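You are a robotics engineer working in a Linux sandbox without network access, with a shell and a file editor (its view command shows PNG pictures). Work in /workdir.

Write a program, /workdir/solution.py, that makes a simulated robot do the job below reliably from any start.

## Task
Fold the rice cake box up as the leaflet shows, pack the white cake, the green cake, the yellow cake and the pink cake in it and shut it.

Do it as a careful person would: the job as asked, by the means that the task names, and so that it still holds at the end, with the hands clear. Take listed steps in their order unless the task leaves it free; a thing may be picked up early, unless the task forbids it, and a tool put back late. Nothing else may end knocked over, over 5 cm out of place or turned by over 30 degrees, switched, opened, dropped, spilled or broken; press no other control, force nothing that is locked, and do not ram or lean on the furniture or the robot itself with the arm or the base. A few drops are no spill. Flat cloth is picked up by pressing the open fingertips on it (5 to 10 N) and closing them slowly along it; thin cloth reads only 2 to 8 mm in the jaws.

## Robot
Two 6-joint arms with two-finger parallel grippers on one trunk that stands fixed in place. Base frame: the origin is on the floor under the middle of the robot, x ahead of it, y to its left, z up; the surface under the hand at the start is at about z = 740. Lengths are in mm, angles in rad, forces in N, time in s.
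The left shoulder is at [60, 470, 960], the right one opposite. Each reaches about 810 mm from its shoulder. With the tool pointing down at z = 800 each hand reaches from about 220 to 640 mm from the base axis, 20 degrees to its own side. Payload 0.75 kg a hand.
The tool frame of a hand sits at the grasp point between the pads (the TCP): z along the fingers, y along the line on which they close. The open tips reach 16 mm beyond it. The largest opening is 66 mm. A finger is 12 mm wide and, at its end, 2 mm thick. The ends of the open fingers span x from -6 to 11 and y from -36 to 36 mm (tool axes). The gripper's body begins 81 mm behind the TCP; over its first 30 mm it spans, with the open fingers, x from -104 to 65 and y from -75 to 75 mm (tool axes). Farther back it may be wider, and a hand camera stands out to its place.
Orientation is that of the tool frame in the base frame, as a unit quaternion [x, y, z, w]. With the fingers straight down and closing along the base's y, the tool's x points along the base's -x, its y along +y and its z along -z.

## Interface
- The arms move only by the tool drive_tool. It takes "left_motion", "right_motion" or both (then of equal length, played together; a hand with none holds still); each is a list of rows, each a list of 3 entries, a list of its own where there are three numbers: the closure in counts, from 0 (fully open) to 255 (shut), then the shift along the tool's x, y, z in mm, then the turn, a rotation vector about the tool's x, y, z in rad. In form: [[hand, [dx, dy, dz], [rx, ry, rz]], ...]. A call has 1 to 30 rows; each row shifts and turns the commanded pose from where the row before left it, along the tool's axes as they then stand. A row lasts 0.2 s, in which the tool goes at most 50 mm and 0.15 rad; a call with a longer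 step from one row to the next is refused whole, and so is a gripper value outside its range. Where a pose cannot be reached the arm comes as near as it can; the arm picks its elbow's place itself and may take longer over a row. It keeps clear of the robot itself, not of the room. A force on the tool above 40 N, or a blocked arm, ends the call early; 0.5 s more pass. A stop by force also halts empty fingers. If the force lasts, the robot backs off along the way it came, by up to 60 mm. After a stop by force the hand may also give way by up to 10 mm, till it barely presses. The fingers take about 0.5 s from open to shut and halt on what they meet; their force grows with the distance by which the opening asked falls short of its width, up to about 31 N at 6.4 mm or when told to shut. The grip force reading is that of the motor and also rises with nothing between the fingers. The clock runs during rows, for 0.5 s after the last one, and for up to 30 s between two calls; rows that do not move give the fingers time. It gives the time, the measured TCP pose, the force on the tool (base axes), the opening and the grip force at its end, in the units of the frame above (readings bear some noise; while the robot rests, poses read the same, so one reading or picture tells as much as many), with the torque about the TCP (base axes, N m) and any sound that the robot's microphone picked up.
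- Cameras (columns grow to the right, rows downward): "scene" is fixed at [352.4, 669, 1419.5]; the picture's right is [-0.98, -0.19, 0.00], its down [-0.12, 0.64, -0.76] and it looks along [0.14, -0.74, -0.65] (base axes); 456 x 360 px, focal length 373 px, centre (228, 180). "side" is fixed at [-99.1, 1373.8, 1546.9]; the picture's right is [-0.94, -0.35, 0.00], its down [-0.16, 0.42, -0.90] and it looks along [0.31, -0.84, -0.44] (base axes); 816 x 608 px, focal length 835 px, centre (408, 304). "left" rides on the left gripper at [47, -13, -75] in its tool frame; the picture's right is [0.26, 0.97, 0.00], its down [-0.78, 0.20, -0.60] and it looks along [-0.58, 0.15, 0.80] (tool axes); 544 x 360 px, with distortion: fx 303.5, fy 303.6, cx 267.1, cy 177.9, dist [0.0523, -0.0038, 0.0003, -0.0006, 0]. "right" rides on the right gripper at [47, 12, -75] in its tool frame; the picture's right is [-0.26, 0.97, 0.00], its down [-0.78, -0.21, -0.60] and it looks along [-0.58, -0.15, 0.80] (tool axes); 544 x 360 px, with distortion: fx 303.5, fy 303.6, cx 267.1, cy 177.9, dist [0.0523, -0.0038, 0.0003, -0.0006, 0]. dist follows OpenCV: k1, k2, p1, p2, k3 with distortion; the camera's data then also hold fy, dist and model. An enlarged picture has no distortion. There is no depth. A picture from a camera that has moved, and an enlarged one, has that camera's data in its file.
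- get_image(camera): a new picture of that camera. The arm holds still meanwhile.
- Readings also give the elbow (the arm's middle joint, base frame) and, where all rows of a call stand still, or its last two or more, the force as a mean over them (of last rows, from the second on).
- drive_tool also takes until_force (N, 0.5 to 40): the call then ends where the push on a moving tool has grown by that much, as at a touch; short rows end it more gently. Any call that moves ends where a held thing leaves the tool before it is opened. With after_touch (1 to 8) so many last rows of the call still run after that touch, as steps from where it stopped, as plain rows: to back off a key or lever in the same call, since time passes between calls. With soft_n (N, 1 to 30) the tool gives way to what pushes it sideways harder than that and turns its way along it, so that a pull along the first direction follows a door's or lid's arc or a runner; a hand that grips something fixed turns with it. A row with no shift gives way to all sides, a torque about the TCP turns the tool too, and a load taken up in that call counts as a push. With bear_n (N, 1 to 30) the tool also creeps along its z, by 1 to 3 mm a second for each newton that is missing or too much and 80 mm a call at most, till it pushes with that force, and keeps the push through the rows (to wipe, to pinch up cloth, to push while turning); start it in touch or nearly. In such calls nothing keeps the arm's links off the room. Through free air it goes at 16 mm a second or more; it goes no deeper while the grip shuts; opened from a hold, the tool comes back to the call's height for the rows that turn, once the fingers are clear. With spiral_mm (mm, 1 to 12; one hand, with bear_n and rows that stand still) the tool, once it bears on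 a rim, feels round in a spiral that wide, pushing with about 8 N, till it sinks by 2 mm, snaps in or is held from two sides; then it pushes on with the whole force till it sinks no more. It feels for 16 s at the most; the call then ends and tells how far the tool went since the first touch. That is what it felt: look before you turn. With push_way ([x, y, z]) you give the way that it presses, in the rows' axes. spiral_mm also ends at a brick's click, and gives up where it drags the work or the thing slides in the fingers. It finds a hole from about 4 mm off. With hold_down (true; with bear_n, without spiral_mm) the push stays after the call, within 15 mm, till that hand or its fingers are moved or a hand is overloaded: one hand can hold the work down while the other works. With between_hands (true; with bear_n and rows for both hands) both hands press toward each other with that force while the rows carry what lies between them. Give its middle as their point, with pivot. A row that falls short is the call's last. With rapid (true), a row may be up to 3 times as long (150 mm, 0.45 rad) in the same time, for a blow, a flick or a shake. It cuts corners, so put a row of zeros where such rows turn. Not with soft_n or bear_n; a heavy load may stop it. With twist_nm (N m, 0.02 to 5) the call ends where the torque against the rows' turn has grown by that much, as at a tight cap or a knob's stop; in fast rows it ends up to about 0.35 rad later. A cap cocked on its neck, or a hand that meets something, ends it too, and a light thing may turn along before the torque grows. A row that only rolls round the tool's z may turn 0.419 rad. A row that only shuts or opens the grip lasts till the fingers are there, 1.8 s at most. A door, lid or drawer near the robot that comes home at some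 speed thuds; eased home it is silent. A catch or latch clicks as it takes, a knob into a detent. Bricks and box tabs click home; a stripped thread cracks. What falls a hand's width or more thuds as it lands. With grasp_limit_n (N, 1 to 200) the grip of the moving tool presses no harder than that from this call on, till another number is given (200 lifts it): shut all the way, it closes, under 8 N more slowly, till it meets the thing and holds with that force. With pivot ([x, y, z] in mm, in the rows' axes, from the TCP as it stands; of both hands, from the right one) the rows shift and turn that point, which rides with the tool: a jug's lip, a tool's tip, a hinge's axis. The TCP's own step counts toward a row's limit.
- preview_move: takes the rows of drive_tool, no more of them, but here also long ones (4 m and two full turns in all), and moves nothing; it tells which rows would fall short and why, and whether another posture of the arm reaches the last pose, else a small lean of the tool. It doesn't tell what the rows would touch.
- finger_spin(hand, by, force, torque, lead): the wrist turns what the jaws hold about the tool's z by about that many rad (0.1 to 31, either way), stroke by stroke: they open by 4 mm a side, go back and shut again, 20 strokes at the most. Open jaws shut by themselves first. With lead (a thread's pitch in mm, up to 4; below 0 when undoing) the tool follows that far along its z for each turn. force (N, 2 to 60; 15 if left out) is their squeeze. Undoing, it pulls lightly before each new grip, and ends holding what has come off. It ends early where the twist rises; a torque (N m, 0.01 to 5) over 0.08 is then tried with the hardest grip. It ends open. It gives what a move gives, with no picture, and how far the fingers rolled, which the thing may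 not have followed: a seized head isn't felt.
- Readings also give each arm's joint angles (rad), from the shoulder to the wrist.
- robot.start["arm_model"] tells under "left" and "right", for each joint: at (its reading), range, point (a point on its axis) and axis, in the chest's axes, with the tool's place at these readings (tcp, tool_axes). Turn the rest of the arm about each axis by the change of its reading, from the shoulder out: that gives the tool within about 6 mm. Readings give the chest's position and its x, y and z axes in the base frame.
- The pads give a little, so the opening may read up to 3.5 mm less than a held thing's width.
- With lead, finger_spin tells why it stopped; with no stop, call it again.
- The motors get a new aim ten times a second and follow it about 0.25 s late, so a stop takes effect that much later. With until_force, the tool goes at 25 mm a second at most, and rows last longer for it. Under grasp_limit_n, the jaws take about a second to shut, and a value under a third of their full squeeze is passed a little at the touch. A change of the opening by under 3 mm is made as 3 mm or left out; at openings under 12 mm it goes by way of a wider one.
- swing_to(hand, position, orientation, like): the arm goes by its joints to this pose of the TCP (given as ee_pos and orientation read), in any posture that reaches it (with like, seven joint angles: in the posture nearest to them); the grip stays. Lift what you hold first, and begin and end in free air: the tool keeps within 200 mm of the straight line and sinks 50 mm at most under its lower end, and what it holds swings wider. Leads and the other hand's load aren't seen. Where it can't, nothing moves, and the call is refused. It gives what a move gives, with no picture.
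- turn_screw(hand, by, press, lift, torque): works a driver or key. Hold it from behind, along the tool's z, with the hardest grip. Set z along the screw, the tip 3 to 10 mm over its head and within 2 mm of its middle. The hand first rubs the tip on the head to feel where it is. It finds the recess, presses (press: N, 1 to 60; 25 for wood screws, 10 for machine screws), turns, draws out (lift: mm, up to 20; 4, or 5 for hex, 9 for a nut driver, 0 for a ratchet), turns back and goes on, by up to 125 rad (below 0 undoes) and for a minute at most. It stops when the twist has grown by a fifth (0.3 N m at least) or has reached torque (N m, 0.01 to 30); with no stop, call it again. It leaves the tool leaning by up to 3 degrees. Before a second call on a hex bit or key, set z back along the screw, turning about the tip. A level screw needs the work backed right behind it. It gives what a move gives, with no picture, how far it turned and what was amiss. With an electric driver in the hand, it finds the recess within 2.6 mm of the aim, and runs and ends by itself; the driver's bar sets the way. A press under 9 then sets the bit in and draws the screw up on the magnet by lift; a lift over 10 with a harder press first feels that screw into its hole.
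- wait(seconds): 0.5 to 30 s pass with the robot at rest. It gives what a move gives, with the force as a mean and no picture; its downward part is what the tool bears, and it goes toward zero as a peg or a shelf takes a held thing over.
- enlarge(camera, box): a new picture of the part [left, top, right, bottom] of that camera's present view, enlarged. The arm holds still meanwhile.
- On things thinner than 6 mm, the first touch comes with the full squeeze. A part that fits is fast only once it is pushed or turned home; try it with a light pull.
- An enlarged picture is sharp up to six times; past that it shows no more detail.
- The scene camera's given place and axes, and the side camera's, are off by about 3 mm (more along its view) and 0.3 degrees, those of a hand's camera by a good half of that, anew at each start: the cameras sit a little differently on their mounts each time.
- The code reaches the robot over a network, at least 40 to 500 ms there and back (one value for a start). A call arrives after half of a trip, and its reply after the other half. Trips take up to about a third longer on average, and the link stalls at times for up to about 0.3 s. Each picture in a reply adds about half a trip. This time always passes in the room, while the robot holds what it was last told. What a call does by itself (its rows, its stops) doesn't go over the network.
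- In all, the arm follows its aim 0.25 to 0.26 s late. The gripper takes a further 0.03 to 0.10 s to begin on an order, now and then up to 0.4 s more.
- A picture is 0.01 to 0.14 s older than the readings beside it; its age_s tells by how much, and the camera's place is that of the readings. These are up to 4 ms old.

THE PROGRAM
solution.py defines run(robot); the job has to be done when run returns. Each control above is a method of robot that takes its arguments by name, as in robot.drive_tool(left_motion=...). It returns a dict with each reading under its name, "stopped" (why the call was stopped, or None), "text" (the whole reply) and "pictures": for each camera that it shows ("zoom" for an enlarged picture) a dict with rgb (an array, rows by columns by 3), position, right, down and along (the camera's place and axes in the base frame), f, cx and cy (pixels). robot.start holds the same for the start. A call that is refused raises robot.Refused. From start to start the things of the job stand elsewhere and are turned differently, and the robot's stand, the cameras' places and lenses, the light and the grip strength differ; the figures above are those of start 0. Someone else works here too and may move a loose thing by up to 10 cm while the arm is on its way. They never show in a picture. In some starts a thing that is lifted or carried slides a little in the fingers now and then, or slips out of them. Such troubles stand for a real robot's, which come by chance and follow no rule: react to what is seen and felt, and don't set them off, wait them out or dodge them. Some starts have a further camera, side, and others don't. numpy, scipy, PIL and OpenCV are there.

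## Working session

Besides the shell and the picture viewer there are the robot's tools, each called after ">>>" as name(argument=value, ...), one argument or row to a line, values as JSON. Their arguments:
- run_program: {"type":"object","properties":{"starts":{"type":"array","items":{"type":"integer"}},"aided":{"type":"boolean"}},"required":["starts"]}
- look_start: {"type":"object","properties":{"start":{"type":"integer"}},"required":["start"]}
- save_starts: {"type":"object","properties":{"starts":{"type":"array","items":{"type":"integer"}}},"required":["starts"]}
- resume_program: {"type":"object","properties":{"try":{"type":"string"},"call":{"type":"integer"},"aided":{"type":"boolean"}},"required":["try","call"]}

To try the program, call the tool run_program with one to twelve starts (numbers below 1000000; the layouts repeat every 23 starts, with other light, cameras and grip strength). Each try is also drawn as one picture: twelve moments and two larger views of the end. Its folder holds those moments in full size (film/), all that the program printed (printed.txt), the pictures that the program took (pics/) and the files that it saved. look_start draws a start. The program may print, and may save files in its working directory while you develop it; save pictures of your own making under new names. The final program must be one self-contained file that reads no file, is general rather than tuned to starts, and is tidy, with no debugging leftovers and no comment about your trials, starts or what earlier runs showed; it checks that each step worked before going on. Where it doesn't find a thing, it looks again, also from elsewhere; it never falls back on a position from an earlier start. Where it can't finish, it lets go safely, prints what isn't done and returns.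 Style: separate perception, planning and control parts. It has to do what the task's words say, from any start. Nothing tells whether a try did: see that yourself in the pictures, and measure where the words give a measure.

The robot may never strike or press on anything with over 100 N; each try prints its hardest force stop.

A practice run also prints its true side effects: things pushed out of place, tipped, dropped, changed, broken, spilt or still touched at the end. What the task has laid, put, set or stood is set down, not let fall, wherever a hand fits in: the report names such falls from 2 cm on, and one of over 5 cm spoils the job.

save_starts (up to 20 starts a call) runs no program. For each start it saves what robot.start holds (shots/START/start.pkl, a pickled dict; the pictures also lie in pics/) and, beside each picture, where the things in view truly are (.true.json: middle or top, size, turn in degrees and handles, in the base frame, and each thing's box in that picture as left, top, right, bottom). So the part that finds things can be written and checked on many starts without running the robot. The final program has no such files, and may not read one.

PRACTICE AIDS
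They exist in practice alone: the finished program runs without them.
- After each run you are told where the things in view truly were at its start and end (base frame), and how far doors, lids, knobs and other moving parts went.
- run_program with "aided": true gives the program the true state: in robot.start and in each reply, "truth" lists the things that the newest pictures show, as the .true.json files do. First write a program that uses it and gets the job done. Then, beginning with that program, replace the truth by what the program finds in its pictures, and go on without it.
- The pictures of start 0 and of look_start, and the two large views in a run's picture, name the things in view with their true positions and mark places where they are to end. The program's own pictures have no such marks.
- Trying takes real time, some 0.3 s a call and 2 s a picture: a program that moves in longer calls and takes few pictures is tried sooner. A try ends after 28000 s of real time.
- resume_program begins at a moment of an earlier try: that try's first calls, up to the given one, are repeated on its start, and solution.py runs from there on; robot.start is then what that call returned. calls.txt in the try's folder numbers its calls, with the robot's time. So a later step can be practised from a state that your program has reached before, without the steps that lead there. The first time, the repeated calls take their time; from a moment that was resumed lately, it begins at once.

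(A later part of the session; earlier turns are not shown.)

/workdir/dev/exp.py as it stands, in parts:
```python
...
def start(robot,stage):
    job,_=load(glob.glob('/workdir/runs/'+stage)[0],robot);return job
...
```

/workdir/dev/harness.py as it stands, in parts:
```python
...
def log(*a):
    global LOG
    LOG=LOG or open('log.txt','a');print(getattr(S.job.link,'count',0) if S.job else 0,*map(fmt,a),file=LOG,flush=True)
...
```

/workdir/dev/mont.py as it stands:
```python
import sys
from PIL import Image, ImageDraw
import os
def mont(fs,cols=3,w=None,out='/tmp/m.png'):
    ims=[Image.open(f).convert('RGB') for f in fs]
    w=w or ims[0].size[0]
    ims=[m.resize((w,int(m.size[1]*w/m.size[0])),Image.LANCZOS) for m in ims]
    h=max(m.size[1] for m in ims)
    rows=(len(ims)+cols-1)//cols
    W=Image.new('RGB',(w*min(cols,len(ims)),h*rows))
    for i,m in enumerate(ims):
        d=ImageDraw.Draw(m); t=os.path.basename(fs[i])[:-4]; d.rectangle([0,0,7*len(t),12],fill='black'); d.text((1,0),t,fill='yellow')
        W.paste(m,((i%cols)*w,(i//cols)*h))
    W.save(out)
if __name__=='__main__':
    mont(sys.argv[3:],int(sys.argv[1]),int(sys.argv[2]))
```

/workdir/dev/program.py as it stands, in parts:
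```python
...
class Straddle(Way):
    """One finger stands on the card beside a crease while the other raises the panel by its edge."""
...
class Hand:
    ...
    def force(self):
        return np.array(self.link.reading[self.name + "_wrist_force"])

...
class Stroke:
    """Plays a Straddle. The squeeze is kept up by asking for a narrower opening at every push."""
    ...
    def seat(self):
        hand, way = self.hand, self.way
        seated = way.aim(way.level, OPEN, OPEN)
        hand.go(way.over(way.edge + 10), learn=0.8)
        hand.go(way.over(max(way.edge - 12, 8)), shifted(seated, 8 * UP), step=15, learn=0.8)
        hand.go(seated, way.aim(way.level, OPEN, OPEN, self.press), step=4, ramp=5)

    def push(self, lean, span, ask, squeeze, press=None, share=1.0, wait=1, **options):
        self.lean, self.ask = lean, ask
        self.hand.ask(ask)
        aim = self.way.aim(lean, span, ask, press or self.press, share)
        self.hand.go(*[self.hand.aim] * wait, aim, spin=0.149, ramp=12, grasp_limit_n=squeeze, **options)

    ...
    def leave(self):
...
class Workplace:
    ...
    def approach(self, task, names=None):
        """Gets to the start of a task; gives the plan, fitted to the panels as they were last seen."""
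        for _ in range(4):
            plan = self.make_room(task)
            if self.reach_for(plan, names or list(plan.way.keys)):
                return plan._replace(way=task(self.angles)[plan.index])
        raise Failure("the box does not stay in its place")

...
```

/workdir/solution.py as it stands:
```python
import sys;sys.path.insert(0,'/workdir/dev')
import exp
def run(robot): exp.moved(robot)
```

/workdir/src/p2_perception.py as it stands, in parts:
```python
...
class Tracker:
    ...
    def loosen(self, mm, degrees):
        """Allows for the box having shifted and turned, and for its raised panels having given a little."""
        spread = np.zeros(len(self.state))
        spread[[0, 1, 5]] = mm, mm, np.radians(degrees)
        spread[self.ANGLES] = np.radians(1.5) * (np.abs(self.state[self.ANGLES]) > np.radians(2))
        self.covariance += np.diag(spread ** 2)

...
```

>>> resume_program(
  try="054_start0",
  call=171,
  aided=false,
)

```text
start 0: the program ran to its end; ended at 306 s after 28 calls; force stops 0; side effects: none; picture: runs/062_start0/film.png
truly, at the start (base frame, mm): rice cake box middle [314.0, 114.0, 741.0], turned -113.0 degrees; white cake middle [425.0, -285.0, 767.0], turned 56.0 degrees; rice cake box inside top [315.0, 113.0, 743.0], turned -113.0 degrees; green cake middle [476.0, -204.0, 767.0], turned 64.0 degrees; yellow cake middle [344.0, -234.0, 767.0], turned 52.0 degrees; pink cake middle [395.0, -153.0, 767.0], turned 60.0 degrees; rice cake box back wall middle [412.0, 72.0, 741.0], turned to -0.0 degrees (shut 90.0, open 0.0); rice cake box right side middle [270.0, 12.0, 741.0], turned to 0.0 degrees (shut 90.0, open 0.0); rice cake box right back ear middle [367.0, -30.0, 741.0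], turned to 0.0 degrees (shut 90.0, open 0.0); cake board middle [410.0, -219.0, 746.0], turned 58.0 degrees; rice cake box left side middle [357.0, 216.0, 741.0], turned to 0.0 degrees (shut 90.0, open 0.0); rice cake box front wall middle [216.0, 156.0, 741.0], turned to -0.0 degrees (shut 90.0, open 0.0); rice cake box left back ear middle [455.0, 174.0, 741.0], turned to 0.0 degrees (shut 90.0, open 0.0); rice cake box lid middle [504.0, 32.0, 741.0], turned to 0.0 degrees (shut 90.0, open 0.0); rice cake box right front ear middle [171.0, 54.0, 741.0], turned to -0.0 degrees (shut 90.0, open 0.0); rice cake box right lid wing middle [468.0, -62.0, 741.0], turned to 0.0 degrees (shut 90.0, open 0.0)
truly, at the end (base frame, mm): rice cake box middle [376.0, 142.0, 741.0], turned -114.0 degrees; white cake middle [425.0, -287.0, 767.0], turned 56.0 degrees; rice cake box inside top [377.0, 142.0, 743.0], turned -114.0 degrees; green cake middle [476.0, -205.0, 767.0], turned 64.0 degrees; yellow cake middle [344.0, -236.0, 767.0], turned 52.0 degrees; pink cake middle [395.0, -154.0, 767.0], turned 60.0 degrees; rice cake box right side middle [330.0, 41.0, 742.0], turned to 0.1 degrees (shut 90.0, open 0.0); rice cake box right back ear middle [426.0, -2.0, 742.0], turned to 0.4 degrees (shut 90.0, open 0.0); rice cake box right front ear middle [232.0, 85.0, 742.0], turned to 0.3 degrees (shut 90.0, open 0.0); rice cake box back wall middle [472.0, 99.0, 742.0], turned to 0.0 degrees (shut 90.0, open 0.0); rice cake box front wall middle [279.0, 186.0, 742.0], turned to 0.1 degrees (shut 90.0, open 0.0); rice cake box wall top middle [253.0, 198.0, 742.0], turned to -0.1 degrees (shut 90.0, open 0.0); rice cake box left side middle [412.0, 223.0, 766.0], turned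 to 84.4 degrees (shut 90.0, open 0.0); rice cake box inner wall middle [228.0, 209.0, 742.0], turned to -0.0 degrees (shut 90.0, open 0.0); rice cake box right lid wing middle [526.0, -36.0, 742.0], turned to 0.2 degrees (shut 90.0, open 0.0); rice cake box left back ear middle [510.0, 183.0, 765.0], turned to -7.6 degrees (shut 90.0, open 0.0)
truly, parts that move: rice cake box back wall turns from 90 (shut) to 0 (open) degrees: -0 at the start, -0 to 0.1 on the way, 0 at the end; rice cake box right side turns from 90 (shut) to 0 (open) degrees: 0 at the start, 0 to 13.8 on the way, 0.1 at the end; rice cake box right back ear turns from 90 (shut) to 0 (open) degrees: 0 at the start, 0 to 0.4 on the way, 0.4 at the end; rice cake box left side turns from 90 (shut) to 0 (open) degrees: 0 at the start, 0 to 85.2 on the way, 84.4 at the end; rice cake box front wall turns from 90 (shut) to 0 (open) degrees: -0 at the start, -0 to 0.3 on the way, 0.1 at the end; rice cake box left back ear turns from 90 (shut) to 0 (open) degrees: 0 at the start, -7.6 to 0 on the way, -7.6 at the end; rice cake box lid turns from 90 (shut) to 0 (open) degrees: 0 at the start, 0 to 0 on the way, 0 at the end; rice cake box right front ear turns from 90 (shut) to 0 (open) degrees: -0 at the start, -0 to 0.3 on the way, 0.3 at the end
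```

```bash
cd /workdir; cut -c1-250 runs/062_start0/log.txt | tail -8;python dev/mont.py 1 800 runs/062_start0/zside.png
```

```text
172 reach Slide m=22 l+1+1
175 look lr 266/331 [326 82 -18.5] sL=86 feL=-8 beL=-8
183 look lr 270/334 [376 134 -24.0]
183 reach Straddle m=22 l-1+1
186 look lr 255/312 [376 134 -24.0]
189 seated 0 d=11 A/B [-1.9 -75 1.0] [-1.0 -139 -1.7] gap 64.4 F [0.3 0.6 22.9] q [59, 49, 74, -5, 62, 35]
196 TRIAL right side 9 (9, 9, 12, 12, 12, 12, 12, 12, 12, 12) 25 -4:60/9/22 -1:60/8/13(29) 1:60/8/24(30) 3:60/12/23(32) 6:60/11/25(32) 9:59/10/25(32) 12:32/0/26(31)
199 look lr 272/333,272/333,272/333 [376 139 -24.5]
```

View /tmp/m.png

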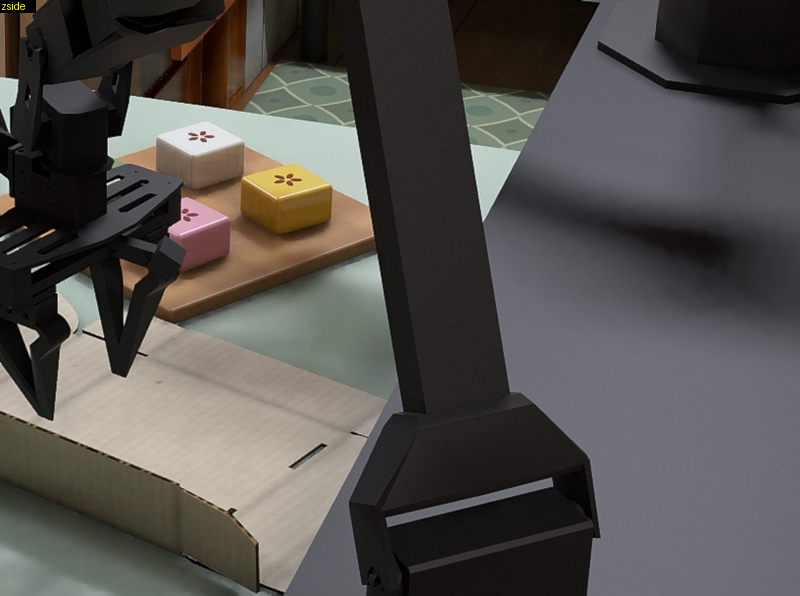

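```bash
cd /workdir; cat >> dev/exp.py <<'E'
def trial4(job,name,S,leans,want=26,again=False):
    plan=job.approach(partial(Straddle.ways,name));way=plan.way;hand=job.hands[next(iter(way.keys))];s=Stroke(hand,way);s.press=21;s.seat()
    span=way.span;s.ask=span-5
    for n,l in enumerate((-4,-3,-2.2,-1.5)):
        s.push(l,span+1,s.ask-3.3,11,wait=0,hold=2 if n else 4,steady=True)
        if hand.gap<span+.3: break
    s.push(0,hand.gap,s.ask,11,wait=0);s.press+=np.clip(want-hand.force[2],-8,12)
    s.push(1,hand.gap,s.ask-3.3,S,wait=0,hold=4)
    for i,l in enumerate(leans):
        g=hand.gap;s.lean=l;hand.go(way.aim(l,g-.2,s.ask,s.press),spin=.149,ramp=12,**(dict(grasp_limit_n=S) if again else {}));s.press+=np.clip(want-hand.force[2],-8,8)
        s.trace.append(f'{l:.0f}:{hand.gap:.1f}/{hand.squeeze:.0f}/{hand.force[2]:.0f}')
        if hand.gap<g-4: break
    log('TRIAL',name,S,want,' '.join(s.trace));s.leave();job.tracker.loosen(5,2);job.see([{name:(a,7)} for a in(0,10,20)])
def quiet(robot):
    job=start(robot,'054_start0/stage02*');name='right side'
    trial4(job,name,15,(4,7,9,11,13,15,18,21,24,27,30))
E
sed -i 's/exp.moved/exp.quiet/' solution.py
```

```text
(no output)
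```

>>> resume_program(
  try="054_start0",
  call=171,
  aided=false,
)

```text
start 0: the program ran to its end; ended at 294 s after 16 calls; force stops 0; side effects: none; picture: runs/063_start0/film.png
truly, at the start (base frame, mm): rice cake box middle [314.0, 114.0, 741.0], turned -113.0 degrees; white cake middle [425.0, -285.0, 767.0], turned 56.0 degrees; rice cake box inside top [315.0, 113.0, 743.0], turned -113.0 degrees; green cake middle [476.0, -204.0, 767.0], turned 64.0 degrees; yellow cake middle [344.0, -234.0, 767.0], turned 52.0 degrees; pink cake middle [395.0, -153.0, 767.0], turned 60.0 degrees; rice cake box back wall middle [412.0, 72.0, 741.0], turned to -0.0 degrees (shut 90.0, open 0.0); rice cake box right side middle [270.0, 12.0, 741.0], turned to 0.0 degrees (shut 90.0, open 0.0); rice cake box right back ear middle [367.0, -30.0, 741.0], turned to 0.0 degrees (shut 90.0, open 0.0); cake board middle [410.0, -219.0, 746.0], turned 58.0 degrees; rice cake box left side middle [357.0, 216.0, 741.0], turned to 0.0 degrees (shut 90.0, open 0.0); rice cake box front wall middle [216.0, 156.0, 741.0], turned to -0.0 degrees (shut 90.0, open 0.0); rice cake box left back ear middle [455.0, 174.0, 741.0], turned to 0.0 degrees (shut 90.0, open 0.0); rice cake box lid middle [504.0, 32.0, 741.0], turned to 0.0 degrees (shut 90.0, open 0.0); rice cake box right front ear middle [171.0, 54.0, 741.0], turned to -0.0 degrees (shut 90.0, open 0.0); rice cake box right lid wing middle [468.0, -62.0, 741.0], turned to 0.0 degrees (shut 90.0, open 0.0)
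truly, at the end (base frame, mm): rice cake box middle [329.0, 95.0, 742.0], turned -109.0 degrees; white cake middle [425.0, -287.0, 767.0], turned 56.0 degrees; rice cake box inside top [331.0, 94.0, 743.0], turned -109.0 degrees; green cake middle [476.0, -206.0, 767.0], turned 64.0 degrees; yellow cake middle [344.0, -236.0, 767.0], turned 52.0 degrees; pink cake middle [395.0, -155.0, 767.0], turned 60.0 degrees; rice cake box right side middle [293.0, -10.0, 742.0], turned to 0.1 degrees (shut 90.0, open 0.0); rice cake box right back ear middle [393.0, -45.0, 742.0], turned to 0.2 degrees (shut 90.0, open 0.0); rice cake box right front ear middle [191.0, 25.0, 742.0], turned to 0.3 degrees (shut 90.0, open 0.0); rice cake box back wall middle [430.0, 60.0, 742.0], turned to -0.0 degrees (shut 90.0, open 0.0); rice cake box front wall middle [229.0, 130.0, 742.0], turned to 0.3 degrees (shut 90.0, open 0.0); rice cake box wall top middle [203.0, 139.0, 742.0], turned to -0.1 degrees (shut 90.0, open 0.0); rice cake box left side middle [358.0, 179.0, 766.0], turned to 84.9 degrees (shut 90.0, open 0.0); rice cake box inner wall middle [177.0, 148.0, 742.0], turned to -0.0 degrees (shut 90.0, open 0.0); rice cake box right lid wing middle [495.0, -69.0, 742.0], turned to 0.1 degrees (shut 90.0, open 0.0); rice cake box left back ear middle [459.0, 147.0, 766.0], turned to -7.6 degrees (shut 90.0, open 0.0)
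truly, parts that move: rice cake box back wall turns from 90 (shut) to 0 (open) degrees: -0 at the start, -0 to 0.1 on the way, -0 at the end; rice cake box right side turns from 90 (shut) to 0 (open) degrees: 0 at the start, 0 to 12.5 on the way, 0.1 at the end; rice cake box right back ear turns from 90 (shut) to 0 (open) degrees: 0 at the start, -0.2 to 0.4 on the way, 0.2 at the end; rice cake box left side turns from 90 (shut) to 0 (open) degrees: 0 at the start, 0 to 85.2 on the way, 84.9 at the end; rice cake box front wall turns from 90 (shut) to 0 (open) degrees: -0 at the start, -0 to 0.5 on the way, 0.3 at the end; rice cake box left back ear turns from 90 (shut) to 0 (open) degrees: 0 at the start, -7.6 to 0 on the way, -7.6 at the end; rice cake box lid turns from 90 (shut) to 0 (open) degrees: 0 at the start, 0 to 0 on the way, 0 at the end; rice cake box right front ear turns from 90 (shut) to 0 (open) degrees: -0 at the start, -0 to 0.3 on the way, 0.3 at the end
```

```bash
cd /workdir; cut -c1-300 runs/063_start0/log.txt | tail -2
```

```text
184 TRIAL right side 15 26 -4:58/10/22 0:58/9/12 1:53/15/24 4:53.1/15/22 7:52.8/15/25 9:52.5/14/27 11:46.5/0/27
187 look lr 244/338,244/338,244/338 [328 91 -19.4]
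```

```bash
cd /workdir; ls; wc -l src/*.py; cat dev/build.sh; cat dev/harness.py
```

```text
dev
pics
runs
shots
solution.py
src
start0
t
  323 src/p1_model.py
  471 src/p2_perception.py
  498 src/p3_planning.py
  246 src/p4_control.py
  509 src/p5_job.py
 2047 total
#!/bin/bash
cd /workdir; cat src/p[1-9]_*.py > dev/program.py
"""wraps the program with logs, overlays and stage pickles"""
import os
for k in('OMP_NUM_THREADS','OPENBLAS_NUM_THREADS'): os.environ[k]='1'
import sys,pickle,glob,time,traceback,types
sys.path.insert(0,'/workdir/dev')
import numpy as np, cv2
cv2.setNumThreads(1)
import program as P
from program import *
LOG=None;S=types.SimpleNamespace(job=None,truth={},fresh=set())
def fmt(x):
    if isinstance(x,np.ndarray): return '['+' '.join(f'{v:.1f}' if abs(v)<30 else f'{v:.0f}' for v in x.ravel())+']'
    if isinstance(x,(float,np.floating)): return f'{x:.1f}'
    return str(x)
def log(*a):
    global LOG
    LOG=LOG or open('log.txt','a');print(getattr(S.job.link,'count',0) if S.job else 0,*map(fmt,a),file=LOG,flush=True)
SHORT={'front':'F','top':'T','inner':'I','back':'B','lid':'L','flap':'Fl','left side':'sL','right side':'sR','left front ear':'feL','right front ear':'feR','left back ear':'beL','right back ear':'beR','left wing':'wL','right wing':'wR'}
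TRUTH={'front':'front wall','top':'wall top','inner':'inner wall','back':'back wall','flap':'lid flap','left wing':'left lid wing','right wing':'right lid wing'}
def true_angles(): return {n:S.truth['rice cake box '+TRUTH.get(n,n)]['now'] for n in HINGES if 'rice cake box '+TRUTH.get(n,n) in S.truth}
def wrapm(cls,name):
    def deco(f):
        old=getattr(cls,name);setattr(cls,name,lambda *a,**k:f(old,*a,**k))
    return deco
@wrapm(Link,'call')
def _(old,s,name,**k):
    r=old(s,name,**k);s.count=getattr(s,'count',0)+1
    t=r.get('truth')
    if name in('drive_tool','swing_to'): S.fresh=set()
    elif t:
        for x in (t['things'] if isinstance(t,dict) else t): S.truth[x['name']]=x;S.fresh.add(x['name'])
    if r.get('stopped'): log('STOP',r['stopped'][:150],[np.round(r[h+'_wrist_force']).tolist() for h in HANDS])
    for line in r['text'].split('\n'):
        if 'heard' in line or 'short' in line or 'reach' in line: log('  >>',line[:200])
    if name=='swing_to': log('swing',k['hand'],np.degrees(k['like']).round(),np.degrees(s.joints(k['hand'])).round())
    return r
@wrapm(Picture,'__init__')
def _(old,s,name,data,q=None):
    old(s,name,data,q);s.rgb=data['rgb'];s.n=getattr(S.job.link,'count',0) if S.job else 0
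def overlay(pic,frames,tag=''):
    im=np.ascontiguousarray(pic.rgb[...,::-1]).copy();e=silhouette(pic.eye,frames)
    for p,t in zip(pic.project(e.point),e.on_table):
        if pic.covers(p,0): cv2.circle(im,(int(p[0]*16),int(p[1]*16)),12,(0,0,255) if t else (255,0,0),-1,cv2.LINE_AA,4)
    cv2.imwrite(f'v{pic.n:04d}_{pic.name}{tag}.jpg',im)
@wrapm(Tracker,'fit')
def _(old,s,*a,**k):
    f=old(s,*a,**k);S.fits.append(f'{f.agree:.0f}/{f.seen:.0f}');return f
S.fits=[]
def state_text(tr):
    ta=true_angles();a=tr.angles;b=S.truth.get('rice cake box');p=place_of(tr.box);s=fmt(p)
    if b and 'rice cake box' in S.fresh:
        d=p-vec(*b['centre'][:2],b['yaw']+90);d[2]=(d[2]+180)%360-180;s+=' err'+fmt(d.round())+(f" tilt{b['tilt']}" if b['tilt'] else '')
    for n in HINGES:
        t=ta.get(n) if 'rice cake box '+TRUTH.get(n,n) in S.fresh else None
        if abs(a[n])>1.5 or abs(t or 0)>1.5:
            old=S.shown.get(n)
            if old is None or abs(old-a[n])>2.5 or (t is not None and abs(t-a[n])>3):
                s+=f' {SHORT[n]}={a[n]:.0f}'+('' if t is None else f'({t:.0f})');S.shown[n]=a[n]
    return s
S.shown={}
@wrapm(Eyes,'track')
def _(old,s,pictures,guesses=({},)):
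    S.fits=[];ok=old(s,pictures,guesses)
    for p in pictures: overlay(p,s.tracker.frames,'' if ok else '_X')
    log('look' if ok else 'LOST',''.join(p.name[:1] if p.name in HANDS else p.name[:2].upper() for p in pictures),','.join(S.fits),state_text(s.tracker));return ok
@wrapm(Eyes,'find_cake')
def _(old,s,name,pictures,centre,reach,floor_at):
    c=old(s,name,pictures,centre,reach,floor_at);t=S.truth.get(name+' cake')
    log('cake',name,len(pictures),reach,'none' if c is None else f'{c.x:.0f} {c.y:.0f} y{c.yaw:.0f} f{c.floor-740:.0f} s{c.score:.2f}',
        '' if not t else f"true {t['centre']} {t['yaw']} t{t['tilt']}" if c is None else f"err {c.x-t['centre'][0]:.0f} {c.y-t['centre'][1]:.0f} {c.floor+15-t['centre'][2]:.0f} y{(c.yaw-t['yaw']+45)%90-45:.0f} t{t['tilt']}");return c
@wrapm(Planner,'route')
def _(old,s,agenda):
    t=time.process_time();r=old(s,agenda);log('route',r[0],'->',r[-1],len(r),f'{time.process_time()-t:.0f}s');return r
@wrapm(Workplace,'reach_for')
def _(old,s,plan,names):
    log('reach',type(plan.way).__name__,f'm={plan.margin:.0f}',' '.join(f'{h[0]}{p.flip:+d}{p.bend:+d}' for h,p in plan.postures.items()));ok=old(s,plan,names)
    if not ok: log('NOT AS PLANNED')
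    return ok
def fingers(h):
    T=inverse(h.frame)@h.tool;return f'A/B {fmt(apply(T,[0,-h.flip*h.gap/2,16]))} {fmt(apply(T,[0,h.flip*h.gap/2,16]))} gap {h.gap} F {fmt(h.frame[:3,:3].T@h.force)} q {np.degrees(h.link.joints(h.name)).round().astype(int).tolist()}'
@wrapm(Stroke,'seat')
def _(old,s):
    old(s);s.trace=[];log('seated',f'{s.way.angle:.0f} d={s.way.depth:.0f}',fingers(s.hand))
@wrapm(Stroke,'push')
def _(old,s,*a,**k):
    old(s,*a,**k);s.trace.append(f'{s.lean:.0f}:{s.hand.gap:.0f}/{s.hand.squeeze:.0f}/{s.hand.force[2]:.0f}')
for _n in('pry','fold'):
    @wrapm(Stroke,_n)
    def _(old,s,*a,_n=_n):
        r=old(s,*a);log(_n,f'{r:.0f}',' '.join(s.trace));return r
@wrapm(Hand,'grip')
def _(old,s,gap,*a,**k):
    old(s,gap,*a,**k)
    if gap==0: log('gripped',s.name[0],fingers(s),s.squeeze)
def room_picture(job):
    h=job.room.heights;im=cv2.applyColorMap(np.clip(h*1.2,0,255).astype('u1'),cv2.COLORMAP_JET);im[h==0]=0
    im=cv2.resize(im,None,fx=4,fy=4,interpolation=cv2.INTER_NEAREST)
    for p in edge_points(job.tracker.frames): cv2.circle(im,(int((p[1]+705)*.4),int((p[0]+5)*.4)),0,(255,255,255),-1)
    for c in job.cakes.values(): cv2.circle(im,(int((c.y+705)*.4),int((c.x+5)*.4)),10,(0,255,255),1)
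    cv2.imwrite('room.png',im[::-1,::-1])
def save(job,number):
    robot,reading,agenda=job.link.robot,job.link.reading,job.agenda;job.link.robot=None;job.agenda=[];job.link.reading={k:v for k,v in reading.items() if k!='pictures'}
    keep=job.room.cells,job.room.distance,job.eyes.fixed;job.room.cells=job.room.distance=None
    job.eyes.fixed={n:Picture.__new__(Picture) for n in keep[2]}
    for n,p in keep[2].items(): job.eyes.fixed[n].__dict__={k:v for k,v in p.__dict__.items() if k not in('rgb','colour')}
    pickle.dump((job,number),open(f"stage{number:02d}_c{getattr(job.link,'count',0)}_t{S.time:.1f}.pkl",'wb'))
    job.link.robot,job.link.reading,job.agenda=robot,reading,agenda;job.room.cells,job.room.distance,job.eyes.fixed=keep
def load(path,robot=None):
    job,number=pickle.load(open(path,'rb'));job.link.robot=robot;job.room.cells=Room().cells
    job.room.measure([c for n,c in job.cakes.items() if not job.packed(n)]);S.job=job;return job,number
def run(robot,until=99,stage=None):
    if stage:
        job,first=load(glob.glob('/workdir/runs/'+stage)[0],robot)
    else: job,first=Job(robot),0
    S.job=job;steps=job.steps();t0=time.process_time()
    for number,(what,step,_) in list(enumerate(steps))[first:until]:
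        S.time=job.link.reading['time_s'];log('=====',number,what,f't={S.time:.0f} cpu={time.process_time()-t0:.0f}')
        if number: save(job,number)
        job.agenda=[task for _,_,task in steps[number:] if task]
        try: step()
        except (Failure,Stopped,robot.Refused) as trouble:
            log('GIVEN UP',trouble);job.free_hands();print('GIVEN UP at',number,trouble);return
        except Exception:
            log(traceback.format_exc());print('CRASH at',number,traceback.format_exc().splitlines()[-1]);return
        if number==0: room_picture(job)
    S.time=job.link.reading['time_s'];save(job,number+1);log('END',f't={S.time:.0f} cpu={time.process_time()-t0:.0f}');print('END')
```

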